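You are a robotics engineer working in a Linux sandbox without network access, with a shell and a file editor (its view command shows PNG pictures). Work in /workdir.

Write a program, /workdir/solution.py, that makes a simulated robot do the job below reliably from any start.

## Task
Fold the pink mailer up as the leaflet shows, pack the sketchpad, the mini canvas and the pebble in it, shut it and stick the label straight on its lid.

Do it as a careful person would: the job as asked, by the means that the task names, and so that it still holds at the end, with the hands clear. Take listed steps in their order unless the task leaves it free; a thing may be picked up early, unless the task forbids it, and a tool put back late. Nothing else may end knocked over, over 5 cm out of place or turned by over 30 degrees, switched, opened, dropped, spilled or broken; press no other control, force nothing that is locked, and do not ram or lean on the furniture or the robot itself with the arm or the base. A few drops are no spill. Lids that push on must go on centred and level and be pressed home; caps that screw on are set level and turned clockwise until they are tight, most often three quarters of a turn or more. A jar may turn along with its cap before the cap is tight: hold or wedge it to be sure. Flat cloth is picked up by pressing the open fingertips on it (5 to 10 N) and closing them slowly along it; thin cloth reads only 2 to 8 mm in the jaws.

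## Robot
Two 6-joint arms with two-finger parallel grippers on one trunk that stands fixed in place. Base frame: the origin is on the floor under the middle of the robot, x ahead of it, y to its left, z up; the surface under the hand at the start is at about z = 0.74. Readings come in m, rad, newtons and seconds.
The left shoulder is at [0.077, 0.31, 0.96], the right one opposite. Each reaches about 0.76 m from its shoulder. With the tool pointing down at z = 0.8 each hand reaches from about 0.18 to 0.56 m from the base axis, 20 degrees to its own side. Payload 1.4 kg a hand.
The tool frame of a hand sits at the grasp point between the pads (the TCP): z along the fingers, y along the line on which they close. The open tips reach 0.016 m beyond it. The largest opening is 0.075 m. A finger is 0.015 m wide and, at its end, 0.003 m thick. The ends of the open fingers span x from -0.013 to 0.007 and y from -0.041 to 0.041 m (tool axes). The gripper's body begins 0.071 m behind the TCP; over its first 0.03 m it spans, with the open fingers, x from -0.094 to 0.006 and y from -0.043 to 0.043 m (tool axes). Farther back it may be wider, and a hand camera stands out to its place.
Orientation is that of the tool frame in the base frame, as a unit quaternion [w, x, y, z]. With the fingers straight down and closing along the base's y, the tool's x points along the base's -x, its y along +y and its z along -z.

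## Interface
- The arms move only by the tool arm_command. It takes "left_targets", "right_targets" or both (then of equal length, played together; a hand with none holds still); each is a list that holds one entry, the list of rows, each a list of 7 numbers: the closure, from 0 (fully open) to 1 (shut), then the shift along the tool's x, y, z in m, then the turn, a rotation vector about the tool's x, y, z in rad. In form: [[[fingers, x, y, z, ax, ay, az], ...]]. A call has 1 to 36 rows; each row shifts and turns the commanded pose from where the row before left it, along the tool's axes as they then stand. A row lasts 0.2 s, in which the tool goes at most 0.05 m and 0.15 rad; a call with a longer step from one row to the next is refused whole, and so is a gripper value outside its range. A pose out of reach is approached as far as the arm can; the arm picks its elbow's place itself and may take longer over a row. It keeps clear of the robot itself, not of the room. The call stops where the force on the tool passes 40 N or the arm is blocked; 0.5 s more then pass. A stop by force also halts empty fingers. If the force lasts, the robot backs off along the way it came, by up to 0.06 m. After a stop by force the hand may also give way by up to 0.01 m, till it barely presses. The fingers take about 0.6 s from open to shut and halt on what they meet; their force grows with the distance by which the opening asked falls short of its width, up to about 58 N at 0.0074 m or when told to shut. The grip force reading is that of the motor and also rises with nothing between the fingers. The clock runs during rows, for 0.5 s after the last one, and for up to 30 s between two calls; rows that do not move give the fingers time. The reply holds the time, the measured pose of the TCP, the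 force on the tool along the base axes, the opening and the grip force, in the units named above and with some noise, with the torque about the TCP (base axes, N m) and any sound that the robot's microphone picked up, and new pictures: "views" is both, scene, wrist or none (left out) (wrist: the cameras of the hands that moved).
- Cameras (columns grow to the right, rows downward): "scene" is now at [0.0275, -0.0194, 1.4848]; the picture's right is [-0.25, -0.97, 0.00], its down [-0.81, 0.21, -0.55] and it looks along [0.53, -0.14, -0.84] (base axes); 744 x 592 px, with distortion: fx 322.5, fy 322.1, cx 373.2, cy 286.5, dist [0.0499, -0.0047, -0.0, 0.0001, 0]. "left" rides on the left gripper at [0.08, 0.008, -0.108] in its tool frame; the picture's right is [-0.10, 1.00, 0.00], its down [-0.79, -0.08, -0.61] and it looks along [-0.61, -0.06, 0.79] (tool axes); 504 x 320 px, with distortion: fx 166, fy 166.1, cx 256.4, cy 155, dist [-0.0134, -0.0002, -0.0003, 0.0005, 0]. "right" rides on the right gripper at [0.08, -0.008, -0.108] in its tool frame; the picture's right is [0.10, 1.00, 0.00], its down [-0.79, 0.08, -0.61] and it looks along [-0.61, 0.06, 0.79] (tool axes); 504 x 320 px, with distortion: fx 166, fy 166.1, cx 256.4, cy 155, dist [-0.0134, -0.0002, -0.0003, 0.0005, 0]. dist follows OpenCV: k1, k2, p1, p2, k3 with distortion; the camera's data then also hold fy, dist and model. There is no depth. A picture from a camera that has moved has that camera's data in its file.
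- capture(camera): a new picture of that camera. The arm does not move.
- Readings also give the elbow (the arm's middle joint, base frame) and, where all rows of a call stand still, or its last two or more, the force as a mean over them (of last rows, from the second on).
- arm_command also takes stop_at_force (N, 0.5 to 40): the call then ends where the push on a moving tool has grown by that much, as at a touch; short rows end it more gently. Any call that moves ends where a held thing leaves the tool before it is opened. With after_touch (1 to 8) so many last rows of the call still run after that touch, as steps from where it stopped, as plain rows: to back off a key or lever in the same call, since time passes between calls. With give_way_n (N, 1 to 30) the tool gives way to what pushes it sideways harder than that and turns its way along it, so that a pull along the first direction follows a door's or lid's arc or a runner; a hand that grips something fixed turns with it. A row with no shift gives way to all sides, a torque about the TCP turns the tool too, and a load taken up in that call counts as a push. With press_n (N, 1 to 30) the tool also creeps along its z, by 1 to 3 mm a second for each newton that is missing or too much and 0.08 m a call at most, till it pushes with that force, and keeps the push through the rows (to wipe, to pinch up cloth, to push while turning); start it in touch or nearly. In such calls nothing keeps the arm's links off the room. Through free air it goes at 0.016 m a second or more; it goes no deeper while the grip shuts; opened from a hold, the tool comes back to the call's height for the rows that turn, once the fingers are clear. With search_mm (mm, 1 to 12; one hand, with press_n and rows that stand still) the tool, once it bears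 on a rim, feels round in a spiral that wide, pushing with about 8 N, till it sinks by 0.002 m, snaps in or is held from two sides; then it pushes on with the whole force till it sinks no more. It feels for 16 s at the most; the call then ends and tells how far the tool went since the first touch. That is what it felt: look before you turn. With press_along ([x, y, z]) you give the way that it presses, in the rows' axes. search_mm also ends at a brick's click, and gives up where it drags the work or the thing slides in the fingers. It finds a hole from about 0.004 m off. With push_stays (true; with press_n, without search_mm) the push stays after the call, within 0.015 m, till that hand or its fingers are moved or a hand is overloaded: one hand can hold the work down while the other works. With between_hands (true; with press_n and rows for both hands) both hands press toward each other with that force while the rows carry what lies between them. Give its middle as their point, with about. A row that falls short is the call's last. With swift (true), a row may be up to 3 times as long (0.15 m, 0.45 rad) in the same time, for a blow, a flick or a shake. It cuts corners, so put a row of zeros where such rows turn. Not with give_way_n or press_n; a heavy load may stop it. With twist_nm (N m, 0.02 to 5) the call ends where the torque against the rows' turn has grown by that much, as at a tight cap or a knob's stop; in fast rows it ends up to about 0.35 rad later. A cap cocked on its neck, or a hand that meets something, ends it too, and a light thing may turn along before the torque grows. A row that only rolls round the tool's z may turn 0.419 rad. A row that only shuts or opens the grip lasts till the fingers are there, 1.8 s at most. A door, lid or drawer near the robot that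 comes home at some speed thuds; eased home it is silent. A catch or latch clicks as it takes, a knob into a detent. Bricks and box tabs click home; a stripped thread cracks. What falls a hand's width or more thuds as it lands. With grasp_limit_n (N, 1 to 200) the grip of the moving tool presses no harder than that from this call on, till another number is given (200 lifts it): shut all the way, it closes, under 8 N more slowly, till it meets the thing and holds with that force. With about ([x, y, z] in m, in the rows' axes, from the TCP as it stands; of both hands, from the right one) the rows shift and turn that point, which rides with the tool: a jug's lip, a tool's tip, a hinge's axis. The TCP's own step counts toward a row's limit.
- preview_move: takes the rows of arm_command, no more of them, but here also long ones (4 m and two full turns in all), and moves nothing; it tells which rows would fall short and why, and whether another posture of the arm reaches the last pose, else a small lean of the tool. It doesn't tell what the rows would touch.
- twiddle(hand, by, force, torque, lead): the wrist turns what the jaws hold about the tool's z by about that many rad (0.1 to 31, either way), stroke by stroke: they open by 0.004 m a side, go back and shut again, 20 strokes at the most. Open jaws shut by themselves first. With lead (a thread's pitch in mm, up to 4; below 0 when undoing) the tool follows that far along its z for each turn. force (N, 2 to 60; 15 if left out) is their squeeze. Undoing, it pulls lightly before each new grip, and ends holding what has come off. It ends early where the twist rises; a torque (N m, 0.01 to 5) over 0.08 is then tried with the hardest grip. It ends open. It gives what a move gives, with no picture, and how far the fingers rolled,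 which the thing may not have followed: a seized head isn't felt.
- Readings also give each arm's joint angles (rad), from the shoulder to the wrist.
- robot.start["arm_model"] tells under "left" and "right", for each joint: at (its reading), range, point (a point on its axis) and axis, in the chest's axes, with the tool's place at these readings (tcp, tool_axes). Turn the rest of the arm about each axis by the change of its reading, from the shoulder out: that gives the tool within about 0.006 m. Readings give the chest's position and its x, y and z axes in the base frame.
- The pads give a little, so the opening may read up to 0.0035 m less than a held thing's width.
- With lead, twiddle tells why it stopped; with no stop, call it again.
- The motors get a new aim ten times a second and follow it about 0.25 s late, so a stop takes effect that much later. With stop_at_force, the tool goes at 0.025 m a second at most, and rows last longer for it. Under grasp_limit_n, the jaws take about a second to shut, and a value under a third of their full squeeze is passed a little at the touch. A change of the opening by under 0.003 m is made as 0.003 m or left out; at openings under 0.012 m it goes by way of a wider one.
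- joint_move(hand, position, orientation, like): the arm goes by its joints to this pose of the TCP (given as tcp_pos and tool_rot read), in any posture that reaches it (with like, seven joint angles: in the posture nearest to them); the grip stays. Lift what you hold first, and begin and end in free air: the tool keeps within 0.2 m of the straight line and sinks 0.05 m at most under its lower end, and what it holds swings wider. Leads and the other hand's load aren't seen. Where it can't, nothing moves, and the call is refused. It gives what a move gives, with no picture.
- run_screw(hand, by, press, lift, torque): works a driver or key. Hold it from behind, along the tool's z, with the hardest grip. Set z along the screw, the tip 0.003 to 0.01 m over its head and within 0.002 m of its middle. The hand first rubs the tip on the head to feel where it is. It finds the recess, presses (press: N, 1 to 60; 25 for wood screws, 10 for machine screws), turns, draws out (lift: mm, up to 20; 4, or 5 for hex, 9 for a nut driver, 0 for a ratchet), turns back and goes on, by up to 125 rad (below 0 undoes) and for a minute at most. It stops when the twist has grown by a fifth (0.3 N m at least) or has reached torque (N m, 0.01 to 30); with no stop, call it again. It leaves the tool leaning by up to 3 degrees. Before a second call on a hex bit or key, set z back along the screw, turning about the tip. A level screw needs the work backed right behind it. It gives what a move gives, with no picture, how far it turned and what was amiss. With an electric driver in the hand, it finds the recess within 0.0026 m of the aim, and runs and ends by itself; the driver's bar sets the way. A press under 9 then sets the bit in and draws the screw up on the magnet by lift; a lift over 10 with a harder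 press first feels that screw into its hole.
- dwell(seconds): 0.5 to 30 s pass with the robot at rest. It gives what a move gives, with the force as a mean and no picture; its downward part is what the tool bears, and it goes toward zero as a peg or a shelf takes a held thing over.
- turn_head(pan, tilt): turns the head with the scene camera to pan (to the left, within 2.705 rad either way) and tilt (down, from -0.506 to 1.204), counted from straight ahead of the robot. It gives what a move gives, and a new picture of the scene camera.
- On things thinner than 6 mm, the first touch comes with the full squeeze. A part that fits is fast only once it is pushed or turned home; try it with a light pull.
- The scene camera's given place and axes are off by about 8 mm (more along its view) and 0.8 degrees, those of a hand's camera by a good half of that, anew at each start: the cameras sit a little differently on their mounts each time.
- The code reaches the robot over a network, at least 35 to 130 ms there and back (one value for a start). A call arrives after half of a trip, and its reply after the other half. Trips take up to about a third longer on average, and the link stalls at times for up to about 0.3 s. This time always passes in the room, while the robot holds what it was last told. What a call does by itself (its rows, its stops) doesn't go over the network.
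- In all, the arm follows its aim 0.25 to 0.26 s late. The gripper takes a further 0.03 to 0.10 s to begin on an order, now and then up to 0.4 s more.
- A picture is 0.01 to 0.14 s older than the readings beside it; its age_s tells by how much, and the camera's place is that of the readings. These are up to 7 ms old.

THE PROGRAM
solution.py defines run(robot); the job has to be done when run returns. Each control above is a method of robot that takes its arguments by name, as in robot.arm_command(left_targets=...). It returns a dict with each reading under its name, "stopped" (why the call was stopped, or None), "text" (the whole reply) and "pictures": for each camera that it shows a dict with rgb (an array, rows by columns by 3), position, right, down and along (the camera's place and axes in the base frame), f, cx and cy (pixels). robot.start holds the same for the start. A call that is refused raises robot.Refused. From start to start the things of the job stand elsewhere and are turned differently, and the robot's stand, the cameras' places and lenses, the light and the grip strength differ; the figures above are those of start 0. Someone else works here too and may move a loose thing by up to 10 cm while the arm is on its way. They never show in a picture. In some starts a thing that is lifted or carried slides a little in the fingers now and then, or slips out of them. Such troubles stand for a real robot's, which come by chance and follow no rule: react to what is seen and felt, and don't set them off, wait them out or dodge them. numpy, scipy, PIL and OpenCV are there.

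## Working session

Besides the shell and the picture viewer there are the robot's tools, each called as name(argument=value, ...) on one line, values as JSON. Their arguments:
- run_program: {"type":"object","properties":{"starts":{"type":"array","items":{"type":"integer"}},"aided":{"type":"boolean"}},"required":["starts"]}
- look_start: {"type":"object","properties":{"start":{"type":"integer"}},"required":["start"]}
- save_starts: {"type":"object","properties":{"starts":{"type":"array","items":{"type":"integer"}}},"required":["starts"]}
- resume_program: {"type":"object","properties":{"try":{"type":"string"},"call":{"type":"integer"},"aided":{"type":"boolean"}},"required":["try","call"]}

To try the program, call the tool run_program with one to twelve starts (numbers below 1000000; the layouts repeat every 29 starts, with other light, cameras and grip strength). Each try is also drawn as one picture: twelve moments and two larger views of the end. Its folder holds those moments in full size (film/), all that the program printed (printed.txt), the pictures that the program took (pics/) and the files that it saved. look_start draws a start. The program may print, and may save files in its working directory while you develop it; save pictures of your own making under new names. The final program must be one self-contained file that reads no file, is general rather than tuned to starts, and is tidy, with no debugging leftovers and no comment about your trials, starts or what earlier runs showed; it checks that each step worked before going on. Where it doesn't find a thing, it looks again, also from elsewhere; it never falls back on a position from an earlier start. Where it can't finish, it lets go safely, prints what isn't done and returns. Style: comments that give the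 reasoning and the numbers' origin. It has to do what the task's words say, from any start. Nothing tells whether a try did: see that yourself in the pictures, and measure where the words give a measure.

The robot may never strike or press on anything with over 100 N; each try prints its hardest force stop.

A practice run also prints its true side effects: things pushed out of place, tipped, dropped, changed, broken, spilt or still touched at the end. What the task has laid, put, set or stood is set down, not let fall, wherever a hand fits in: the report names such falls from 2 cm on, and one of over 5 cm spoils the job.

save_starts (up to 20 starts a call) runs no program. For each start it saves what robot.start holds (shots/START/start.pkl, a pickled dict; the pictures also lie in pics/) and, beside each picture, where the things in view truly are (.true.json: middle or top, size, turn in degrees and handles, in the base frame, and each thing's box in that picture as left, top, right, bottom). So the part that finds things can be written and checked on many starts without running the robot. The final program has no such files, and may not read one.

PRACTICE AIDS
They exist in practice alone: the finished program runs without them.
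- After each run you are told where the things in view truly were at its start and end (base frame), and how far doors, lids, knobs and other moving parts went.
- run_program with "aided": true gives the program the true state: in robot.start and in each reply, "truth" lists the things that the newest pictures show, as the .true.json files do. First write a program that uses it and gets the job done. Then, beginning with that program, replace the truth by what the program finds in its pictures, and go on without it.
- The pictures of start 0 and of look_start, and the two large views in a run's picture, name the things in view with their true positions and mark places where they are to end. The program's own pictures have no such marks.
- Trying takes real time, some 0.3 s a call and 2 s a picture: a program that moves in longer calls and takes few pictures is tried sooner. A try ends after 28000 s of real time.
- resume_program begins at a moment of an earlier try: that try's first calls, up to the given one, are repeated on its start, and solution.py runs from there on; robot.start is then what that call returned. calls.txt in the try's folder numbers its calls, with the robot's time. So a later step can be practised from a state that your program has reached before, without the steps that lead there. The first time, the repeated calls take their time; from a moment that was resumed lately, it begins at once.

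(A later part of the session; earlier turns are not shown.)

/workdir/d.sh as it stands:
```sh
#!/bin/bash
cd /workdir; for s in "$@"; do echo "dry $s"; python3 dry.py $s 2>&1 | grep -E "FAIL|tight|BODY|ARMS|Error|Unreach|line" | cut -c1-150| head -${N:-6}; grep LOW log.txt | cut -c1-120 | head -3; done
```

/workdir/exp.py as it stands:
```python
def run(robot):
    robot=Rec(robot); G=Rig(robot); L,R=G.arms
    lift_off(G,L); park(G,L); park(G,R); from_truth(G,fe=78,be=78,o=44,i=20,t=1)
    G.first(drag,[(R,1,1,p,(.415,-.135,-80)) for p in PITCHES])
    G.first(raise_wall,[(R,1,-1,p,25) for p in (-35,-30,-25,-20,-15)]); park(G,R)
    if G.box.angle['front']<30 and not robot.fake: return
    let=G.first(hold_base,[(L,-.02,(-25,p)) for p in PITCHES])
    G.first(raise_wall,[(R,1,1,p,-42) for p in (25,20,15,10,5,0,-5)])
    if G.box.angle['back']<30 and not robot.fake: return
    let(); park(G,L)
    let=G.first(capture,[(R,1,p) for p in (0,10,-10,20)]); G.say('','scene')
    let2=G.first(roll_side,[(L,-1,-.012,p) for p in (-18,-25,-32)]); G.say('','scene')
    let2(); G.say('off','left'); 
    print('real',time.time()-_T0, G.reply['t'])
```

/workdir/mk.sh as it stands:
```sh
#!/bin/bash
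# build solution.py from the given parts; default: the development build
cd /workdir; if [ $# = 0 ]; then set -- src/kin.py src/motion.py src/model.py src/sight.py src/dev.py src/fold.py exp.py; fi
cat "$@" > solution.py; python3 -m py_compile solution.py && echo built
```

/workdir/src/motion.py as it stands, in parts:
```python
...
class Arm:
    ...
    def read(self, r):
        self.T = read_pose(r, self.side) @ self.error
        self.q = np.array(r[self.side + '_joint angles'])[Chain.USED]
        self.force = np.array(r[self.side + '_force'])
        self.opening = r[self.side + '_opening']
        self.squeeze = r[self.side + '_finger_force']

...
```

```bash
cd /workdir; cat src/model.py src/sight.py
```

```text
TABLE = 0.74
CARD = 0.003

def panels():
    """name: (parent, a point of the crease, the way the panel extends from it, free edges as chains of points), in mm."""
    corner = lambda x, y, r: [(x - r + r * cos(a), y - r + r * sin(a)) for a in (0, 22.5, 45, 67.5, 90)]
    mirrored = lambda chain: [(-x, y) for x, y in chain[::-1]]
    notch = [(10 * cos(a), -122 + 10 * sin(a)) for a in (0, 30, 60)]
    front = [(90, -122)] + notch
    tuck = [(77.5, 236.6)] + corner(77.5, 295, 20)
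    out = {'base': (None, (0, 0), (0, 1), [[p] for p in ((93.1, -59), (93.1, 59), (-93.1, 59), (-93.1, -59))]),
           'front': ('base', (0, -59), (0, -1), [[(90, -59)], front + [(0, -112)] + mirrored(front), [(-90, -59)]]),
           'back': ('base', (0, 59), (0, 1), [[p] for p in ((90, 59), (90, 121.5), (-90, 121.5), (-90, 59))]),
           'lid': ('back', (0, 121.5), (0, 1), [[p] for p in ((82, 121.5), (82, 236.6), (-82, 236.6), (-82, 121.5))]),
           'tuck': ('lid', (0, 236.6), (0, 1), [tuck + mirrored(tuck)])}
    ear = [(90, 61), (145.7, 61), (145.7, 104), (122, 120), (90, 120)]
    wing = [(82, 125), (100, 133), (117, 146), (130, 160), (137, 174), (137, 212), (82, 230)]
    for s in (-1, 1):
        for name, parent, x, chains in [
                ('front ear', 'front', 90, [[(x, -y) for x, y in ear]]), ('back ear', 'back', 90, [ear]),
                ('outer', 'base', 93.1, [[(93.1, -60.5), (156.3, -60.5)], [(156.3, 60.5), (93.1, 60.5)]]),
                ('top', ('outer', s), 156.3, [[p] for p in ((156.3, -60.5), (163.1, -56), (163.1, 56), (156.3, 60.5))]),
                ('inner', ('top', s), 163.1, [[(163.1, -56), (225.2, -54), (225.2, 54), (163.1, 56)]]),
                ('wing', 'lid', 82, [wing])]:
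            out[name, s] = (parent, (s * x, 0), (s, 0), [[(s * px, py) for px, py in c] for c in chains])
    return out

PANELS = panels()
NAMES = list(PANELS)
OUTLINES = [np.vstack(p[3]) / 1000 for p in PANELS.values()]
SLOTS = [[(s * x, t * y) for x, y in ((85, 20), (85, 44), (88.5, 44), (88.5, 20), (85, 20))] for s in (-1, 1) for t in (-1, 1)]

def inside(P, outline):
    """Which of the points lie within the polygon (by counting crossings)."""
    a, b = outline, np.roll(outline, 1, axis=0)
    x, y = P[:, :1], P[:, 1:2]
    crosses = (a[:, 1] > y) != (b[:, 1] > y)
    return (crosses & (x < a[:, 0] + (y - a[:, 1]) * (b[:, 0] - a[:, 0]) / (b[:, 1] - a[:, 1] + 1e-12))).sum(axis=1) % 2 == 1

def edge_samples(step=.004):
    """Points along all cut edges: their panel, their place on the flat blank and the normal that leaves the card."""
    panel, place, normal = [], [], []
    for i, name in enumerate(NAMES):
        for chain in SLOTS if name == 'base' else PANELS[name][3]:
            chain = np.array(chain) / 1000
            for a, b in zip(chain, chain[1:]):
                count = round(np.linalg.norm(b - a) / step - .2)
                n = unit([b[1] - a[1], a[0] - b[0]])
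                if inside(((a + b) / 2 + .001 * n)[None], chain if name == 'base' else OUTLINES[i])[0] != (name == 'base'):
                    n = -n
                for u in (np.arange(count) + 1) / (count + 1):
                    panel.append(i), place.append([*(a + u * (b - a)), 0]), normal.append([*n, 0])
    return np.array(panel), np.array(place), np.array(normal)

def panel_poses(angles):
    """The pose of each panel's middle plane in the mailer's frame, for the creases' angles (degrees, in the order of NAMES)."""
    poses = {}
    for (name, (parent, point, way_out, _)), angle in zip(PANELS.items(), angles):
        R = rot(np.radians(angle) * np.array([way_out[1], -way_out[0], 0.]))
        p = np.array([*point, 0]) / 1000
        poses[name] = poses[parent] @ pose(R, p - R @ p) if parent else pose(p=[0, 0, CARD / 2])
    return np.array(list(poses.values()))

def on_table(x, y, yaw):
    return pose(rot([0, 0, math.radians(yaw)]), [x, y, TABLE])

class View:
    """A picture with its camera."""
    def __init__(self, picture):
        self.rgb = np.asarray(picture['rgb'], np.float32)
        self.pose = pose(axes(picture['along'], x=picture['right']), picture['position'])
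        self.focal = np.array([picture['f'], picture.get('fy', picture['f'])])
        self.centre = np.array([picture['cx'], picture['cy']])
        self.dist = np.array(picture.get('dist', np.zeros(5)), float)
        soft = cv2.GaussianBlur(self.rgb, (0, 0), .8)
        self.grey = soft.mean(axis=2)
        self.magenta = soft[..., 0] + soft[..., 2] - 2 * soft[..., 1]
        self.hue = self.magenta / (3 * self.grey + 20)

    def pixels(self, P):
        """Where points, given in the camera's frame, show in the picture."""
        p = np.clip(P[..., :2] / np.maximum(P[..., 2:], .01), -2.5, 2.5)
        r = (p * p).sum(axis=-1, keepdims=True)
        return self.centre + self.focal * p * (1 + self.dist[0] * r + self.dist[1] * r * r)

    def rays(self, uv):
        p = d = (np.asarray(uv, float) - self.centre) / self.focal
        for _ in range(5):
            r = (p * p).sum(axis=-1, keepdims=True)
            p = d / (1 + self.dist[0] * r + self.dist[1] * r * r)
        return np.concatenate([p, np.ones_like(p[..., :1])], axis=-1)

    def sample(self, image, uv):
        uv = uv.astype(np.float32)
        return cv2.remap(image, uv[..., 0], uv[..., 1], cv2.INTER_LINEAR, borderMode=cv2.BORDER_REPLICATE)

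    def holds(self, uv, margin=3):
        return ((uv > margin) & (uv < np.array(self.grey.shape[::-1]) - 1 - margin)).all(axis=-1)

PINK = 0.07
EDGE_PANEL, EDGE_PLACE, EDGE_NORMAL = edge_samples()

def first_hit(poses, rays):
    """How far along each ray from the camera the nearest panel lies (poses in the camera's frame)."""
    depth = np.full(len(rays), np.inf)
    for T, outline in zip(poses, OUTLINES):
        t = T[:3, 3] @ T[:3, 2] / (rays @ T[:3, 2] + 1e-12)
        hit = (t > .02) & (t < depth)
        hit[hit] = inside((t[hit, None] * rays[hit] - T[:3, 3]) @ T[:3, :2], outline)
        depth[hit] = t[hit]
    return depth

def edges_in_view(view, poses):
    """The samples that should show as a border of pink: (indices, places on the face turned to the camera, image normals)."""
    T = poses[EDGE_PANEL]
    put = lambda P: np.einsum('nij,nj->ni', T[:, :3, :3], P) + T[:, :3, 3]
    sight = put(EDGE_PLACE)
    facing = -(T[:, :3, 2] * sight).sum(axis=1) / np.linalg.norm(sight, axis=1)
    place = EDGE_PLACE + np.sign(facing)[:, None] * [0, 0, CARD / 2]
    P = put(place)
    uv = view.pixels(P)
    along = view.pixels(put(place + .001 * np.cross(EDGE_NORMAL, [0, 0, 1]))) - uv
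    across = view.pixels(put(place + .001 * EDGE_NORMAL)) - uv
    normal = along[:, ::-1] * [1, -1] / (np.linalg.norm(along, axis=1, keepdims=True) + 1e-9)
    normal *= np.sign((normal * across).sum(axis=1, keepdims=True))
    free = first_hit(poses, P / P[:, 2:]) > P[:, 2] - .002
    open_beyond = np.isinf(first_hit(poses, view.rays(uv + 2 * normal))) | (EDGE_PANEL == 0)
    cut_shows = ((view.pixels(put(2 * EDGE_PLACE - place)) - uv) * normal).sum(axis=1) > 1.2
    keep = np.flatnonzero((P[:, 2] > .04) & view.holds(uv) & free & (open_beyond | cut_shows) & (abs(facing) > .08))
    return keep, place[keep], normal[keep]

def borders(view, uv, normal, reach):
    """Looks along each normal for the nearest place where pink ends; -> distances in px (nan: none, or hidden by a hand)."""
    offsets = np.arange(-reach - 2, reach + 2.5, .5)
    line = uv[:, None] + offsets[:, None] * normal[:, None]
    magenta, hue, grey = (view.sample(image, line) for image in (view.magenta, view.hue, view.grey))
    fall = magenta[:, 2:-6] - magenta[:, 6:-2]
    before, after = hue[:, :-8], np.minimum(hue[:, 6:-2], hue[:, 8:])
    peak = np.zeros_like(fall, bool)
    peak[:, 1:-1] = (fall[:, 1:-1] >= fall[:, :-2]) & (fall[:, 1:-1] > fall[:, 2:])
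    good = peak & (before > PINK) & (after < .62 * before) & (fall > 8) & view.holds(line[:, 4:-4])
    best = np.where(good, abs(offsets[4:-4]), np.inf).argmin(axis=1).clip(1, fall.shape[1] - 2)
    rows = np.arange(len(uv))
    a, b, c = (fall[rows, best + k] for k in (-1, 0, 1))
    found = offsets[4 + best] + .25 * (a - c) / np.minimum(a - 2 * b + c, -1e-6)
    return np.where(good[rows, best], found, np.nan)

def align(view, poses_for, sigma, reaches=(28, 28, 20, 14, 9, 6, 4, 3)):
    """Finds the changes (of spread sigma) that lay the model's edges on the picture's.

    poses_for(changes) gives the panels in the camera's frame. """
    x, active = np.zeros(len(sigma)), np.flatnonzero(sigma)
    for reach in reaches:
        keep, place, normal = edges_in_view(view, poses_for(x))
        if len(keep) < 20:
            return Fit(x, sigma, 0, 0, None)
        def image(x):
            T = poses_for(x)[EDGE_PANEL[keep]]
            return view.pixels(np.einsum('nij,nj->ni', T[:, :3, :3], place) + T[:, :3, 3])
        uv = image(x)
        gap = borders(view, uv, normal, reach)
        seen = np.isfinite(gap)
        J = np.column_stack([((image(x + .01 * sigma[k] * np.eye(len(x))[k]) - uv) * normal).sum(axis=1) * 100 for k in active])[seen]
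        step, scale = np.zeros(len(active)), reach / 2
        for _ in range(6):
            weight = 1 / (1 + ((gap[seen] - J @ step) / scale) ** 2) ** 2 / (scale ** 2 * 4 + 1)
            H = J.T @ (weight[:, None] * J) + np.eye(len(active))
            step = np.linalg.solve(H, J.T @ (weight * gap[seen]) - x[active] / sigma[active])
            scale = max(.8 * scale, .7)
        x[active] += step * sigma[active]
    spread = sigma.copy()
    spread[active] *= np.sqrt(np.diag(np.linalg.inv(H)))
    hits = np.zeros(len(keep), bool)
    hits[seen] = abs(gap[seen] - J @ step) < 1.3
    uv = image(x)
    # Where neither pink nor the green table lies on the card's side of an edge, an arm hides it.
    misses = ~hits & (abs(view.sample(view.hue, (uv - 1.5 * normal)[None])[0]) > .045)
    return Fit(x, spread, hits.sum(), misses.sum(), (keep, uv, hits, misses))

Fit = collections.namedtuple('Fit', 'change spread hits misses info')

def cover(view, poses):
    """Pink pixels less green ones within the model's silhouette."""
    mask = np.zeros(view.hue.shape, np.uint8)
    for T, outline in zip(poses, OUTLINES):
        ring = np.concatenate([np.linspace(a, b, 4, endpoint=False) for a, b in zip(outline, np.roll(outline, -1, axis=0))])
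        cv2.fillPoly(mask, [np.round(4 * view.pixels(ring @ T[:3, :2].T + T[:3, 3])).astype(np.int32)], 1, shift=2)
    hue = view.hue[mask > 0]
    return (hue > PINK).sum() - (hue < -.045).sum()

def finger_offset(view, tool, opening):
    """Where the camera really sits on its hand: the shift (tool axes) that lays the fingers' outline on the picture.

    Returns the shift and the share of the outline that was found."""
    # The outline of a finger's last 20 mm as its camera sees it: (x, distance from the pad's plane, z) in mm.
    chain = np.array(FINGER) / 1000
    place, along = [], []
    for side in (-1, 1):
        points = chain * [1, side, 1] + [0, side * opening / 2, 0]
        for a, b, count in zip(points, points[1:], FINGER_N):
            place += [a + u * (b - a) for u in (np.arange(count) + .5) / count]
            along += [side * unit(b - a)] * count
    place, along, to_camera = np.array(place), np.array(along), inv(view.pose) @ tool
    image = lambda shift, P=place: view.pixels(apply(to_camera, P - shift))
    normal = (image(0, place + .001 * along) - image(0))[:, ::-1] * [1, -1]
    normal /= np.linalg.norm(normal, axis=1, keepdims=True)
    light = np.log(view.grey + 10)
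    rise = lambda uv, n: view.sample(light, uv + n) - view.sample(light, uv - n)
    # A coarse search over image shifts first, since the mount may be off by more than a fingertip's width.
    grid = np.mgrid[-10:10.5:.5, -10:10.5:.5].reshape(2, -1).T
    best = grid[np.minimum(rise(image(0) + grid[:, None], normal), .3).sum(axis=1).argmax()]
    shift, offsets = np.zeros(3), np.arange(-2.5, 2.6, .1)
    for _ in range(4):
        uv = image(shift) + best
        line = uv[:, None] + offsets[:, None] * normal[:, None]
        slope = view.sample(view.grey, line + .7 * normal[:, None]) - view.sample(view.grey, line - .7 * normal[:, None])
        gap = offsets[slope.argmax(axis=1)]
        weight = (slope.max(axis=1) > 6) / (1 + gap ** 2) ** 2
        J = np.column_stack([((image(shift + 1e-4 * e) - image(shift)) * normal).sum(axis=1) * 1e4 for e in np.eye(3)])
        shift = shift + np.linalg.solve(J.T @ (weight[:, None] * J) + 4e3 * np.eye(3), J.T @ (weight * (gap + normal @ best)))
        best = np.zeros(2)
    return shift, (weight > .5).mean(), (uv, weight > .5, gap)

FINGER = [(-20, .7, -1), (-4, .3, 14.5), (6.5, .25, 16), (6.5, 3.1, 16), (6.5, 6.8, -4)]
FINGER_N = (8, 5, 3, 10)

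def shift(x):
    return pose(rot(x[3:6]), x[:3])

class Mailer:
    """What is known of the mailer: its place on the table and its creases' angles."""
    def __init__(self, x, y, yaw):
        self.place, self.angle = np.array([x, y, yaw], float), dict.fromkeys(NAMES, 0.)

    @property
    def frame(self):
        return on_table(*self.place)

    def fit(self, view, hand, mount, slack, slide, loose, guesses):
        """Fits place, angles and the camera's own error; of the guesses for the angles, the best one wins."""
        sigma = np.r_[slack, slide, slide, 400 * slide, 0, [loose.get(name, 1.5) for name in NAMES[1:]]]
        best = None
        for guess in guesses:
            angles = np.array([guess.get(name, self.angle[name]) for name in NAMES], float)
            def poses_for(x):
                return inv(hand @ shift(x) @ mount) @ on_table(*self.place + x[6:9]) @ panel_poses(angles + x[9:])
            fit = align(view, poses_for, sigma)
            score = fit.hits - fit.misses + cover(view, poses_for(fit.change)) / 15
            if best is None or score > best[0]:
                best = score, fit, angles
        return best[1:]

def look(G, arm, slide=.004, loose={}, guesses=({},)):
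    """Takes a picture with a hand's camera and brings that hand's error and the mailer up to date."""
    if G.rehearsing or G.robot.fake:
        return True
    view = View(G.robot.capture(camera=arm.side)['pictures'][arm.side])
    told = view.pose @ inv(arm.mount)
    if arm.opening > .03 and len(arm.offsets) < 5:
        offset, share, _ = finger_offset(view, told, arm.opening)
        if share > .9:
            arm.offsets.append(offset)
    mount = pose(p=np.median(arm.offsets, axis=0) if arm.offsets else (0, 0, 0)) @ arm.mount
    box = G.box
    fit, angles = box.fit(view, told @ arm.error, mount, arm.slack, slide, loose, guesses)
    good = fit.hits > 50 and fit.misses < fit.hits
    if good:
        arm.correct(shift(fit.change))
        arm.slack = np.array([.002] * 3 + [.015] * 3)
        box.place += fit.change[6:9]
        box.angle = dict(zip(NAMES, angles + fit.change[9:]))
        box.spread = dict(zip(NAMES, fit.spread[9:]))
    trace_look(G, arm, view, fit, loose, good)
    return good
```

```bash
cd /workdir; cat src/dev.py src/fold.py src/exp.py; cat dry.py
```

```text
import pickle
_LOG=open('log.txt','w')
def print(*a):
    _LOG.write(' '.join(str(x) for x in a)+'\n'); _LOG.flush()
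import time
_T0=time.time()
def f3(v, k=1000): return '[' + ' '.join('%.0f' % (k * x) for x in v) + ']'
_TR=open('trace.pkl','wb')
BULK=np.array([[x,y,z] for x in (-.094,.006) for y in (-.043,.043) for z in (-.071,-.101)]+[[x,y,z] for x in (.06,.1) for y in (-.025,.025) for z in (-.09,-.125)])
def trace(rig,a):
    o=rig.left if a is rig.right else rig.right; aim=a.aim.tcp
    pickle.dump(dict(side=a.side,t=rig.reply['t'],cmd=a.cmd,aim=aim,T=a.T,q=a.q,qa=a.q_aim,F=a.force,M=rig.reply[a.side+'_moment'],push=a.aim.push,lead=a.lead),_TR); _TR.flush()
    low=apply(aim,BULK)[:,2].min(); tip=apply(a.T,a.aim.at); M=rig.robot.mailer() if 'pink mailer' in rig.robot.tr else np.eye(4); R=M[:3,:3].T
    snd=[l for l in rig.reply['text'].split('\n') if not l.startswith(('t:','left_','right_','chest','head','left joints','right joints'))]
    print(' .%d'%rig.robot.n,a.side[0],f3(apply(inv(M),tip)),'e',f3(R@(tip-a.aim.tip[:3,3])),f3(R@rotvec(a.T[:3,:3]@aim[:3,:3].T),57.3),'F',f3(R@a.force,1),'g%.1f/%.0f'%(a.opening*1000,a.squeeze),'LOW %.3f'%low if low<.748 else '',' '.join(snd)[:150])
class Rec:
    """Logs every call and reply (without pixels)."""
    def __init__(S,robot):
        S._r=robot; S.start=robot.start; S.Refused=robot.Refused; S._f=open('rec.pkl','wb'); S.tr={}; S.n=0; S._log('start',{},robot.start)
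        S.fake=type(robot).__name__=='Fake'
    def _log(S,n,k,r):
        d={a:b for a,b in r.items() if a!='pictures'}
        d['pictures']={c:{a:b for a,b in p.items() if a!='rgb'} for c,p in r.get('pictures',{}).items()}
        for t in r.get('truth') or []: S.tr[t['name']]=t
        S.fresh={TRUE[t['name'][12:]] for t in r.get('truth') or [] if t['name'][12:] in TRUE}
        pickle.dump((n,k,d),S._f); S._f.flush()
    def __getattr__(S,n):
        f=getattr(S._r,n)
        def g(**k):
            r=f(**k); S.n+=1; S._log(n,k,r); return r
        return g
    def mailer(S):
        m=S.tr['pink mailer']; return pose(rot([0,0,math.radians(m['yaw'])]),[m['centre'][0],m['centre'][1],0.74])
    def angles(S,*cams):
        o={}
        for c in cams or ('scene',):
            for t in S.capture(camera=c).get('truth',[]):
                if 'now' in t: o[''.join(w[0] for w in t['name'][12:].split()).upper()]=round(t['now'])
                if t['name']=='pink mailer': o['m']='%s/%s/%s'%(f3(t['centre']),t['yaw'],t['tilt'])
        return ' '.join('%s=%s'%kv for kv in sorted(o.items()) if kv[1]!=0)
DOWN = axes([0,0,-1], x=[-1,0,0])

def _say(G,txt,*cams):
    if not G.rehearsing: print(txt,G.robot.angles(*cams))
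Rig.say=_say
def park(G,A):
    s=1 if A is G.left else -1
    G.jump(A,way(np.eye(4),[.3,s*.42,.93],(-1,0,0)))
def lift_off(G,A,h=.18):
    d=A.T[:3,:3].T@[0,0,h/5]
    if not G.robot.fake: G.note(G.robot.arm_command(**{A.side+'_targets':[[[float(np.clip(1-A.opening/OPEN,0,1)),*d.tolist(),0,0,0]]*5]}))

TRUE={'front wall':'front','back wall':'back','lid':'lid','tuck flap':'tuck'}
for _w,_s in(('left',-1),('right',1)):
    for _a,_b in {'front ear':'front ear','back ear':'back ear','outer wall':'outer','wall top':'top','inner wall':'inner','lid wing':'wing'}.items(): TRUE[_w+' '+_a]=(_b,_s)
def short(n): return n if isinstance(n,str) else 'LR'[n[1]>0]+''.join(w[0] for w in n[0].split())
def true_angles(G): return {TRUE[k[12:]]:t['now'] for k,t in G.robot.tr.items() if k[12:] in TRUE and 'now' in t}
def mount_of(start,side):
    if start.get('t',0)==0 and side in start['pictures']: return inv(read_pose(start,side))@View(start['pictures'][side]).pose
    return np.array(MOUNTS[side])
def trace_look(G,arm,view,fit,loose,good):
    ta=true_angles(G); m=G.robot.tr.get('pink mailer'); b=G.box
    d='' if m is None else 'dm[%.0f %.0f %.0f]'%((b.place[0]-m['centre'][0])*1000,(b.place[1]-m['centre'][1])*1000,b.place[2]-m['yaw'])
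    fresh=G.robot.fresh
    print('look%d'%G.robot.n,'s' if arm is None else arm.side[0],'' if good else 'BAD','%d/%d'%(fit.hits,fit.misses),d,'' if arm is None else 'E'+f3(arm.error[:3,3])+f3(rotvec(arm.error[:3,:3]),57.3),
          ' '.join('%s=%.0f'%(short(n),b.angle[n])+('(%.0f)'%ta[n] if n in fresh else '') for n in NAMES[1:] if n in loose or (n in fresh and abs(ta[n]-b.angle[n])>5)))
    im=cv2.resize(view.rgb[...,::-1].astype(np.uint8),None,fx=1.5,fy=1.5,interpolation=cv2.INTER_CUBIC)
    if fit.info:
        for p,h,ms in zip(*fit.info[1:]): cv2.circle(im,tuple(np.round(((p+.5)*1.5-.5)*16).astype(int).tolist()),16,(0,255,255) if h else (0,0,255) if ms else (255,0,0),-1,cv2.LINE_AA,4)
    cv2.imwrite('look%03d.jpg'%G.robot.n,im)
def from_truth(G,**angles):
    G.robot.angles('scene'); m=G.robot.tr['pink mailer']; G.box=Mailer(*m['centre'][:2],m['yaw'])
    for k,v in angles.items():
        for n in NAMES:
            if short(n)==k or short(n)[1:]==k: G.box.angle[n]=v
    if not G.robot.fake: G.box.angle.update(true_angles(G))
MOUNTS={'left': [[-0.09759, -0.78486, -0.61194, 0.08115], [0.99523, -0.07753, -0.05929, 0.00749], [-0.00091, -0.6148, 0.78868, -0.10753], [0.0, 0.0, 0.0, 1.0]], 'right': [[0.0964, -0.78617, -0.61044, 0.08009], [0.99534, 0.07689, 0.05815, -0.00848], [0.00122, -0.61321, 0.78992, -0.10788], [0.0, 0.0, 0.0, 1.0]]}

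FRONT = (0, -1, 0)
DOWNWARD = lambda f: (0, 0, -f)

def choose_straddle(G, M, s, x, y):
    for pitch in (0, -5, 5, -10, 10, -15, -20, -25, -30):
        for A in (G.right, G.left) if s > 0 else (G.left, G.right):
            W = straddler(M, s, x, y, pitch)
            if A.reaches([W(0, 0, OPEN, .075), W(0, -5, OPEN), W(0, 30, .06), W(0, 62, .06)]):
                print('straddle', A.side, pitch)
                return A, W
    raise Unreachable('flap')

def straddler(M, s, x, y, pitch=0):
    """Waypoints for a hand astride the crease at (s*x, y): the inner fingertip u beyond it, leaning inwards by a."""
    def W(u, a, gap, z=0, press=0, share=1, **k):
        w = way(M, [s * (x + u), y, .003 + .003 * sin(max(a, 0)) + .008 * abs(sin(pitch)) * cos(a) + z], FRONT, (-s * a, pitch), (-s, 0, 0), gap, push=DOWNWARD(press), **k)
        shift = np.array([0, (share - 1) * w.at[1], 0])
        w.tip, w.at = w.tip @ pose(p=shift), w.at + shift
        return w
    return W

def first_stroke(G, A, W, L, lean=58):
    b = -(OPEN - L) / 2 - .001
    G.move(A, W(b, -4, OPEN, .015), W(b, -4, OPEN, speed=.04), W(b, -4, OPEN, press=16, share=.01))
    G.move(A, W(-.004, -4, L + .004, grip=L - .001, press=18, share=.4, speed=.03, wait=2), squeeze=200)
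    G.move(A, W(-.003, -3, L + .002, grip=0, press=20, wait=2), squeeze=10)
    o = A.opening
    G.move(A, W(-.003, 8, o, grip=0, press=20, turn=.25), W(-.003, lean, o - .004, grip=0, press=15, turn=.5))
    return unhand(G, A, W, lean)

def unhand(G, A, W, lean):
    held = A.opening
    G.move(A, W(-.004, lean - 5, OPEN, press=10), W(-.004, 15, OPEN, press=4), W(-.009, 0, OPEN, .008))
    return held

def ratchet(G, A, W, L, robot, lean=58):
    first_stroke(G, A, W, L, lean); print('stroke', robot.angles(A.side))
    for k in range(4):
        G.move(A, W(-.009, 0, OPEN, speed=.04), W(-.009, 0, OPEN, press=20),
               W(-.009, 0, .056 if k == 0 else .008, grip=0, press=20, speed=.03, wait=3), squeeze=9)
        o = A.opening
        if o < .02:
            return True
        G.move(A, W(-.008, 0, o, grip=0, press=20), W(-.006, lean, o - .006, grip=0, press=16, turn=.55))
        unhand(G, A, W, lean)
    return False

def overbend(G, A, W, a, robot):
    G.move(A, W(-.003, 0, .003, grip=0, press=12), W(-.003, a, .003, grip=0, press=16, turn=.5, wait=1), squeeze=200)
    G.move(A, W(-.003, a / 2, .012, press=8), W(-.004, -5, .014, press=3), W(-.012, -5, .05, .006), W(-.012, -5, .05, .075))

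PITCHES = (0, -8, 8, -16, 16, -24, 24, -32, -40)

def hold_base(G, A, x, lean, press=16):
    W = lambda z, gap=0, **k: way(G.box.frame, [x, 0, .004 + z], FRONT, lean, gap=gap, **k)
    G.jump(A, W(.15))
    G.move(A, W(.015), W(0, speed=.04), W(0, push=DOWNWARD(press)))
    return lambda: G.move(A, W(.005), W(.15))

def hook_flap(G, A, M, s, pitch, top=108):
    def W(u, z, lean, **k):
        return way(M, [s * (.0931 + u), 0, z + .008 * abs(sin(pitch))], FRONT, (s * lean, pitch), (s, 0, 0), .035, **k)
    G.jump(A, W(.15, .06, 40))
    path = [W(.15, .015, 40), W(.145, .008, 40, speed=.05), W(.11, .008, 40, speed=.06)]
    for a in np.linspace(12, top, 9):
        u, z = polar(.108, a)
        path.append(W(u, z + .0015, 40 - a / 8, push=2 * np.array([-s * sin(a), 0, cos(a)]), speed=.1))
    G.move(A, *path)
    G.say('hook', A.side)
    G.move(A, W(.02, .115, 25, speed=.1), W(.06, .13, 30))

def on_wall(t, w, y, z):
    """(Y, Z) of an ear's point, y from its wall and z up it, with that wall (t: -1 front, 1 back) raised by w."""
    return t * (.059 + z * cos(w) - y * sin(w)), .0015 + z * sin(w) + y * cos(w)

WALL = {-1: 'front', 1: 'back'}

def ear(t, s):
    return WALL[t] + ' ear', s

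def rest_after(bend):
    return max(0, .68 * (bend - 23))

def raise_wall(G, A, s, t, first, last, top=94):
    box = G.box
    def W(w, pitch, up=0, gap=0, X=.0905, **k):
        Y, Z = on_wall(t, w, .036, .036)
        return way(box.frame, [s * X, Y - up * sin(-pitch), Z + up * cos(pitch)], FRONT, (0, pitch), gap=gap, **k)
    G.jump(A, W(0, first, .09, X=.095))
    G.move(A, W(0, first, .06, .045, X=.095, wait=1), squeeze=200)
    look(G, A, loose={WALL[t]: 4, ear(t, s): 6})
    w, bend = box.angle[WALL[t]], 0
    G.move(A, W(w, first, .035, .045, X=.095))
    while bend < top:
        bend = min(top, w + abs(last - first))
        V = lambda a, w=w, **k: W(a, first - t * (a - w), **k)
        w0, w = w, rest_after(bend)
        G.move(A, V(w0, gap=.025, X=.094, speed=.08), V(w0, wait=1),
               *[V(a, push=DOWNWARD(6), turn=.5) for a in np.linspace(w0, bend, 5)[1:]])
        G.say('stroke', A.side)
        G.move(A, *[V(a, push=DOWNWARD(3)) for a in np.linspace(bend, w + 2, 3)[1:]], V(w), V(w, gap=.025, X=.094))
    G.move(A, V(w, gap=.045, X=.095, up=.06, wait=1))
    if not G.rehearsing: box.angle[WALL[t]] = w
    look(G, A, loose={WALL[t]: 8, ear(t, s): 6}, guesses=[{WALL[t]: w} for w in (45, 25, 5)])

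def capture(G, A, s, tilt):
    box = G.box
    if G.rehearsing or G.robot.fake: box.angle.update(front=45, back=45)
    def P(t, w, y):
        X = .091 + y * cos(box.angle[ear(t, s)]) * np.clip((72 - w) / 25, 0, 1)
        return np.r_[s * X, on_wall(t, w, y, .061 - (y - .032) * .675)]
    W = lambda a, b, **k: pair(box.frame, a, b, (s, 0, 0), (s * tilt, 0, 0), **k)
    ahead = OPEN * np.r_[0, polar(1, 22)]
    V = lambda w, up=0, **k: W(P(-1, w, .044) + [0, 0, up], P(-1, w, .044) + ahead + [0, 0, up], **k)
    G.jump(A, V(box.angle['front'], .06))
    G.move(A, V(box.angle['front'], .03, wait=1))
    look(G, A, loose={'front': 4, 'back': 4, ear(-1, s): 5, ear(1, s): 5})
    w0 = box.angle['front']
    G.move(A, V(w0, .012), V(w0, speed=.04), V(w0, push=DOWNWARD(5)),
           *[V(w, push=DOWNWARD(9), speed=.06) for w in np.linspace(w0, 90, 5)[1:]], squeeze=200)
    G.say('front', A.side)
    path, a, w0 = [], P(-1, 90, .044), box.angle['back']
    for w in np.linspace(w0, 90, 6):
        b = P(1, w, .049)
        path.append(W(a, a + unit(b - a) * min(OPEN, np.linalg.norm(b - a)), share=.45, push=DOWNWARD(14 if w == w0 else 18), speed=.03, turn=.3))
    G.move(A, *path)
    G.say('both', A.side)
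    if not G.rehearsing: box.angle.update({'front': 88, 'back': 88, ear(-1, s): 86, ear(1, s): 86, ear(-1, -s): 86, ear(1, -s): 86})
    return lambda: G.move(A, W(a, b), W(a + [0, 0, .06], b + [0, 0, .06]))

def on_flap(outer, top, inner, r):
    """(distance inwards from the side crease, height) of the inner wall's outer face, r from its crease."""
    d = lambda a: np.array([-cos(a), sin(a)])
    total = outer + top + inner
    return [0, .0015] + .0632 * d(outer) + .0068 * d(outer + top) + r * d(total) + .0015 * d(total - 90)

def roll_side(G, A, s, Y, pitch):
    P = lambda p: np.array([s * (.0931 - p[0]), Y, p[1]])
    def W(p, q, **k):
        return pair(G.box.frame, P(p), P(q), FRONT, (0, pitch, 0), **k)
    trail = lambda p, lean, **k: W(p, p - polar(.058, lean), **k)
    p = on_flap(44, 1, 21, .045)
    G.jump(A, trail(p + [-.03, .08], 35))
    G.move(A, trail(p + [-.03, .055], 35, wait=1), squeeze=200)
    look(G, A, loose={'front': 6, 'back': 6, ('outer', s): 4, ('inner', s): 4})
    G.move(A, trail(p + [-.025, 0], 35), *[trail(on_flap(*f, .045), lean, push=(-s * 2 * sin(sum(f)), 0, 2 * cos(sum(f))), speed=.08) for f, lean in
           [((44, 1, 21), 35), ((68, 4, 27), 35), ((90, 7, 33), 35), ((90, 25, 40), 30), ((90, 40, 50), 20)]], squeeze=200)
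    G.say('level', A.side)
    path = []
    for top, inner, lean in [(52, 58, 8), (65, 65, 2), (78, 72, 0), (86, 80, 0)]:
        p = on_flap(90, top, inner, .042)
        path.append(W(p, p - (p[0] + .002) * np.array([1, math.tan(math.radians(lean))]), share=.7, push=DOWNWARD(5), speed=.04, turn=.3))
    G.move(A, *path)
    G.say('down', A.side)
    G.move(A, W([.0083, .022], [-.0015, .022], share=.7, push=DOWNWARD(5), grip=0, wait=3))
    G.say('shut', A.side)
    G.move(A, W([.0083, .022], [-.0015, .022], share=.5, push=DOWNWARD(16), grip=0, wait=3))
    G.say('pushed', A.side)
    G.move(A, W([.0083, .022], [-.0015, .022], share=.5, grip=0), W([.0095, .022], [-.003, .022], share=.5), W([.0095, .05], [-.003, .05], share=.5, speed=.05))
    G.say('eased', A.side)
    return lambda: G.move(A, W([.018, .05], [-.012, .05], share=.5), W([.018, .14], [-.012, .14], share=.5))

def drag(G, A, s, t, pitch, to):
    box = G.box
    Y, Z = on_wall(t, 0, .045, .025)
    W = lambda F, up=0, gap=0, **k: way(F, [s * .095, Y, Z + up], FRONT, (0, pitch), gap=gap, back=.008, **k)
    G.jump(A, W(box.frame, .08))
    G.move(A, W(box.frame, .06, .05, wait=1))
    look(G, A, .01)
    M, goal = box.frame, on_table(*to)
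    G.move(A, W(M, .03, .04), W(M, 0, .04, speed=.08), W(M, wait=1), W(goal, speed=.08, turn=.3), W(goal, 0, .04), W(goal, .06, .04, wait=1), squeeze=200)
    if not G.rehearsing: box.place[:] = to
    look(G, A, .008)
"""Kinematics-only stand-in for the robot: checks reach of a program offline."""
import sys, pickle, json, numpy as np
exec(open('src/kin.py').read())
def truth(i):
    t={}
    for c in ['scene','left','right']:
        for x in json.load(open(f'shots/{i}/pics/000_{c}.true.json'))['things']: t[x['name']]=x
    import os
    if os.environ.get('MAILER'):
        x,y,a=map(float,os.environ['MAILER'].split(',')); t['pink mailer']['centre'][:2]=[x,y]; t['pink mailer']['yaw']=a
    return list(t.values())
RAD=np.array([.05,.05,.06,.05,.04,.063,.044,.047,.047,.05,.022,.03,.006])
RADB=np.array([.063,.044,.047,.047,.009,-.002,.018,-.01])
def spheres(ch,q):
    T,p,a=ch.fk(q,True); sh,el,wr,yw=p[1],p[2],p[3],p[4]
    return np.array([sh+(el-sh)*u for u in (.3,.6)]+[el]+[el+(wr-el)*u for u in (.33,.66)]+[wr,apply(T,[-.044,0,-.166]),yw]+list(apply(T,[[-.044,0,-.125],[-.044,0,-.085],[.08,0,-.108],[-.022,0,-.04],[-.003,0,0]])))
def arm_gap(ch,q):
    A,B=spheres(ch['left'],q['left']),spheres(ch['right'],q['right'])
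    return (np.linalg.norm(A[:,None]-B[None],axis=2)-RAD[:,None]-RAD[None]).min()
def body_gap(ch,q):
    P=spheres(ch,q)[5:]; P[:,1]=-abs(P[:,1]); lo=np.array([-1,-.461,.847]); hi=np.array([.201,.461,.86])
    d1=np.linalg.norm(np.maximum(0,np.maximum(lo-P,P-hi)),axis=1)
    d2=np.hypot(np.maximum(0,np.hypot(P[:,0]-.06,P[:,1]+.3)-.086),np.maximum(0,np.maximum(.88-P[:,2],P[:,2]-.938)))
    return (np.minimum(np.minimum(d1,d2),np.hypot(P[:,0],P[:,1])-.08)-RADB).min()
class Fake:
    class Refused(Exception): pass
    def __init__(S,i,verbose=True):
        S.start=pickle.load(open(f'shots/{i}/start.pkl','rb')); S.start['truth']=truth(i); r=S.start
        chest = pose(np.array(r['chest axes']).T, r['chest position'])
        S.ch={s:Chain(r['arm_model'][s],chest) for s in ('left','right')}
        S.q={s:S.ch[s].at.copy() for s in S.ch}; S.T={s:S.ch[s].fk(S.q[s]) for s in S.ch}
        S.n=0; S.v=verbose; S.g={'left':0,'right':0}
    def reply(S,stopped=None):
        r=dict(S.start); r['stopped']=stopped; r['text']=''; r['t']=S.n
        for s in S.ch:
            x,y,z,w=Rot.from_matrix(S.T[s][:3,:3]).as_quat()
            r[s+'_tcp_pos']=S.T[s][:3,3].tolist(); r[s+'_tool_rot']=[w,x,y,z]
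            r[s+'_joint angles']=np.insert(S.q[s],2,0).tolist()
        return r
    def arm_command(S,left_targets=None,right_targets=None,stop_at_force=None,**k):
        S.n+=1; stopped=None
        for s,rows in (('left',left_targets),('right',right_targets)):
            if not rows: continue
            worst=0; margin=9; cb=ca=9
            for row in rows[0]:
                S.T[s]=S.T[s]@pose(rot(row[4:]),row[1:4])
                S.q[s],e=S.ch[s].ik(S.T[s],S.q[s]); worst=max(worst,e)
                m=np.minimum(S.q[s]-S.ch[s].lim[:,0],S.ch[s].lim[:,1]-S.q[s]); margin=min(margin,m.min())
                o=0.0375*(1-row[0])
                if stop_at_force and apply(S.T[s],[[0,o,.016],[0,-o,.016]])[:,2].min()<0.741: stopped='force'; break
                cb=min(cb,body_gap(S.ch[s],S.q[s])); ca=min(ca,arm_gap(S.ch,S.q))
            _,pts,_=S.ch[s].fk(S.q[s],True)
            if S.v: sys.stdout.write('%d %s tcp %s q %s wrist %s %s\n'%(S.n,s[0],np.round(S.T[s][:3,3],3),np.round(S.q[s],2),np.round(pts[3],2),'FAIL %.3f'%worst if worst>1e-3 else ('tight' if margin<.1 else '')+(' BODY %.3f'%cb if cb<.015 else '')+(' ARMS %.3f'%ca if ca<.015 else '')))
        return S.reply(stopped)
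    def joint_move(S,hand,position,orientation,like=None):
        w,x,y,z=orientation; S.T[hand]=pose(Rot.from_quat([x,y,z,w]).as_matrix(),position); S.q[hand]=S.ch[hand].ik(S.T[hand],np.array(like)[Chain.USED])[0]; S.n+=1
        return S.reply()
    def capture(S,**k): return S.reply()
    def dwell(S,**k): return S.reply()
    def turn_head(S,**k): return S.reply()
    def preview_move(S,**k): return S.reply()
if __name__=='__main__':
    g={}; exec(open('solution.py').read(),g); g['run'](Fake(int(sys.argv[1])))cat: src/exp.py: No such file or directory
```

```bash
cd /workdir; cat exp.py; echo ------; cat src/exp_fold.py; echo -----; cat lab.py; cat montage.py
```

```text
def run(robot):
    robot=Rec(robot); G=Rig(robot); L,R=G.arms
    lift_off(G,L); park(G,L); park(G,R); from_truth(G,fe=78,be=78,o=44,i=20,t=1)
    G.first(drag,[(R,1,1,p,(.415,-.135,-80)) for p in PITCHES])
    G.first(raise_wall,[(R,1,-1,p,25) for p in (-35,-30,-25,-20,-15)]); park(G,R)
    if G.box.angle['front']<30 and not robot.fake: return
    let=G.first(hold_base,[(L,-.02,(-25,p)) for p in PITCHES])
    G.first(raise_wall,[(R,1,1,p,-42) for p in (25,20,15,10,5,0,-5)])
    if G.box.angle['back']<30 and not robot.fake: return
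    let(); park(G,L)
    let=G.first(capture,[(R,1,p) for p in (0,10,-10,20)]); G.say('','scene')
    let2=G.first(roll_side,[(L,-1,-.012,p) for p in (-18,-25,-32)]); G.say('','scene')
    let2(); G.say('off','left'); 
    print('real',time.time()-_T0, G.reply['t'])
------
def hinge(M,p,out):
    u=unit(M[:3,:3]@out); n=M[:3,2]
    return pose(np.column_stack([u,np.cross(n,u),n]),apply(M,p))
def straddle(H,flip,x2,a,o,z=.003):
    """inner fingertip at x2 (outwards of the crease), hand leaning inwards by a"""
    a=math.radians(a)
    Rl=axes([math.sin(a),0,-math.cos(a)], x=[0,-flip,0])
    return H@pose(Rl,np.array([x2,0,z])-Rl@[-.003,flip*o/2,0.016])
def gap(o): return 1-o/.075
def ratchet(G,A,H,flip,L,robot,lean=55,P=20):
    T=lambda *a: straddle(H,flip,*a)
    f2=lambda o:[-.003,flip*o/2,.016]
    dn=[0,0,-P]; b=-(.075-L)/2-.001; lift=lambda a:.003+.003*math.sin(math.radians(a))
    G.move(A,T(b,-4,.075,.02),grip=0); G.move(A,T(b,-4,.075),speed=.04)
    G.move(A,T(b,-4,.075),push=[0,0,-16],at=f2(0))
    th=0
    for k in range(5):
        o=L*math.cos(th)-b
        if k<2:
            G.move(A,T(b,-3 if k==0 else 0,o),grip=gap(o-.007),squeeze=8,push=dn,at=f2(o),wait=3,speed=.05)
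        else:
            G.move(A,T(b,0,.006),grip=gap(.002),ramp=True,squeeze=9,push=dn,at=f2(0),wait=2,speed=.025)
        o=A.opening
        if o<.016: break
        if k>=2: G.move(A,T(b,0,o),push=dn,at=f2(o))
        G.move(A,[T(b,a,o,lift(a)) for a in (8,20,35,lean)],grip=gap(o-.009),push=[0,0,-P*.8],at=f2(o),turn=.5)
        if k==0: print('lift',robot.angles(A.side))
        G.move(A,[T(b,lean,.075,lift(lean))]+[T(b,a,.075,lift(a)) for a in (35,15,0)],grip=0,push=dn,at=f2(.075),turn=.6)
        th=.68*(th+math.radians(lean-20))
    print('grip',robot.angles(A.side))
    return T,f2
def overbend(G,A,T,f2,a,robot,dwell=0):
    G.move(A,[T(-.002,0,.003),T(-.002,a/2,.003,.004),T(-.002,a,.003,.005)],grip=1,squeeze=200,push=[0,0,-16],at=f2(0),turn=.5,wait=1)
    print('over',robot.angles(A.side),f3(G.reply[A.side+'_moment'],100))
    if dwell: print(f3(robot.dwell(seconds=dwell)[A.side+'_moment'],100))
    G.move(A,[T(-.002,a/2,.010,.004),T(-.003,-5,.012,.004)],grip=gap(.012),push=[0,0,-5],at=f2(0),turn=.6)
    G.move(A,[T(-.01,-5,.05,.008),T(-.01,-5,.05,.08)],grip=gap(.05)); print('REST',robot.angles(A.side))
-----
"""offline helpers: pictures of aided runs with their truth"""
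import glob,json,pickle,re,sys,time
for f in ('kin','motion','model','sight'): exec(open(f'/workdir/src/{f}.py').read())
from montage import montage
np.set_printoptions(precision=1,suppress=True,linewidth=150)
TRUE={'front wall':'front','back wall':'back','lid':'lid','tuck flap':'tuck'}
for w,s in(('left',-1),('right',1)):
    for a,b in {'front ear':'front ear','back ear':'back ear','outer wall':'outer','wall top':'top','inner wall':'inner','lid wing':'wing'}.items(): TRUE[w+' '+a]=(b,s)
def load(run):
    f=open(run+'/rec.pkl','rb'); o=[]
    while True:
        try: o.append(pickle.load(f))
        except EOFError: return o
def pic(fn):
    c=json.load(open(fn.replace('.png','.json'))); c['rgb']=cv2.imread(fn)[...,::-1].copy(); return c
def shots(run,ang=None):
    """yields (file, camera, reply, mailer truth, angles, which angles are fresh)"""
    files=sorted(glob.glob(run+'/pics/*.png')); ang=np.zeros(len(NAMES)) if ang is None else ang; m=None
    js=[json.load(open(f.replace('.png','.json'))) for f in files]; used=set()
    last={}
    for n,k,r in load(run):
        last.update(r); r=dict(last,truth=r.get('truth'),pictures=r['pictures'])
        fresh=np.zeros(len(NAMES),bool)
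        for t in r.get('truth') or []:
            if t['name']=='pink mailer': m=t
            if 'now' in t and t['name'][12:] in TRUE: i=NAMES.index(TRUE[t['name'][12:]]); ang[i]=t['now']; fresh[i]=True
        for c,p in r['pictures'].items():
            for f,j in zip(files,js):
                if f not in used and f.endswith(c+'.png') and np.allclose(j['position'],p['position'],atol=2e-4) and abs(j.get('age_s',0)-p.get('age_s',j.get('age_s',0)))<2e-3:
                    used.add(f); yield f,c,r,m,ang.copy(),fresh; break
def overlay(v,info,z=2):
    im=cv2.resize(v.rgb[...,::-1].astype(np.uint8),None,fx=z,fy=z,interpolation=cv2.INTER_CUBIC)
    if info is not None:
        for p,h in zip(info[1],info[2]): cv2.circle(im,tuple(np.round(((p+.5)*z-.5)*16).astype(int)),20,(0,255,255) if h else (255,0,0),-1,cv2.LINE_AA,4)
    return im
def mount(run,c):
    r=load(run)[0][2]; p=r['pictures'].get(c)
    if p is None: return mount(glob.glob('/workdir/runs/027_'+run.split('_')[-1])[0],c)
    return inv(read_pose(r,c))@pose(axes(p['along'],x=p['right']),p['position'])
import sys, cv2, numpy as np
def montage(files, out, cols=3, scale=1.0, crop=None, labels=None):
    ims=[]
    for i,f in enumerate(files):
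        im=cv2.imread(f) if isinstance(f,str) else f
        if crop: im=im[crop[1]:crop[3],crop[0]:crop[2]]
        if scale!=1: im=cv2.resize(im,None,fx=scale,fy=scale,interpolation=cv2.INTER_CUBIC if scale>1 else cv2.INTER_AREA)
        im=im.copy()
        lab=labels[i] if labels else (f[-28:] if isinstance(f,str) else str(i))
        cv2.putText(im,lab,(3,14),0,0.45,(0,255,255),1)
        ims.append(im)
    h=max(i.shape[0] for i in ims); w=max(i.shape[1] for i in ims)
    rows=(len(ims)+cols-1)//cols
    M=np.zeros((rows*h,cols*w,3),np.uint8)
    for k,im in enumerate(ims):
        M[k//cols*h:k//cols*h+im.shape[0],k%cols*w:k%cols*w+im.shape[1]]=im
    cv2.imwrite(out,M)
```

View /workdir/start0/pics/000_scene.png

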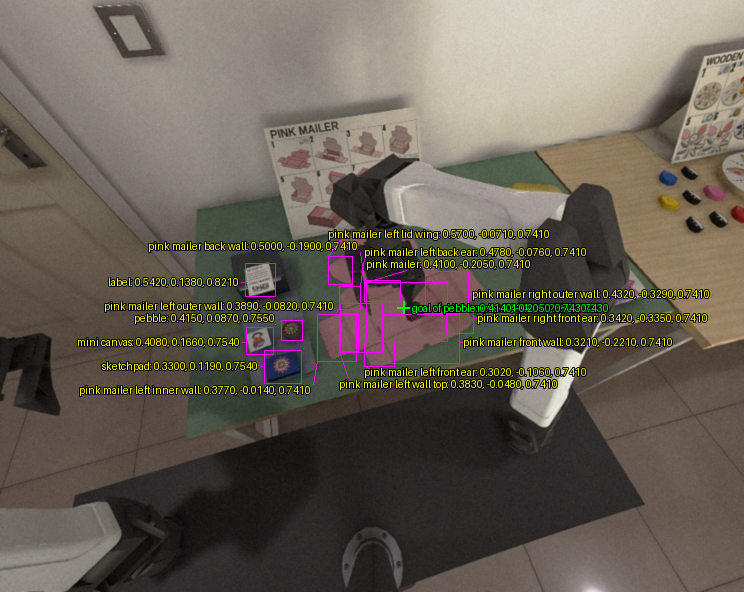

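```bash
cd /workdir; python3 - <<'E'
s=open('src/fold.py').read()
s=s.replace("""    while bend < top:
        bend = min(top, w + abs(last - first))
""","""    for _ in range(3):
        if bend > top - 12:
            break
        bend = min(top, w + abs(last - first))
""")
open('src/fold.py','w').write(s)
E
./mk.sh; MAILER=.415,-.135,-80 timeout 200 ./d.sh 7; grep -v '^ \.' log.txt | cut -c1-150
```

```text
built
dry 7
8 r tcp [ 0.31  -0.25   0.818] q [ 0.2  -0.1   2.67  0.06  1.59  0.02] wrist [ 0.23 -0.26  1.05]  BODY 0.015
9 r tcp [ 0.401 -0.23   0.784] q [0.19 1.05 1.18 1.3  1.56 0.01] wrist [ 0.53 -0.21  0.99]  BODY 0.007
38 l tcp [ 0.377 -0.044  0.766] q [0.84 0.94 1.31 0.78 1.83 0.99] wrist [ 0.37 -0.04  1.01]  ARMS 0.005
41 l tcp [ 0.388 -0.049  0.813] q [0.84 0.85 1.27 0.84 1.84 0.99] wrist [ 0.37 -0.04  1.06]  ARMS 0.000
42 l tcp [ 0.383 -0.052  0.903] q [0.84 0.77 1.04 1.14 1.83 1.  ] wrist [ 0.36 -0.04  1.15]  ARMS 0.001
drag ['right', 1, 1, -8, (0.415, -0.135, -80)]
raise_wall ['right', 1, -1, -30, 25]
stroke m=[415 -135 741]/-80.0/0
stroke m=[415 -135 741]/-80.0/0
stroke m=[415 -135 741]/-80.0/0
hold_base ['left', -0.02, (-25, 0)]
raise_wall ['right', 1, 1, -5, -42]
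stroke m=[415 -135 741]/-80.0/0
stroke m=[415 -135 741]/-80.0/0
stroke m=[415 -135 741]/-80.0/0
capture ['right', 1, 0]
front m=[415 -135 741]/-80.0/0
both m=[415 -135 741]/-80.0/0
 m=[415 -135 741]/-80.0/0
roll_side ['left', -1, -0.012, -18]
level m=[415 -135 741]/-80.0/0
down m=[415 -135 741]/-80.0/0
shut m=[415 -135 741]/-80.0/0
pushed m=[415 -135 741]/-80.0/0
eased m=[415 -135 741]/-80.0/0
 m=[415 -135 741]/-80.0/0
off m=[415 -135 741]/-80.0/0
real 0.9673404693603516 42
```

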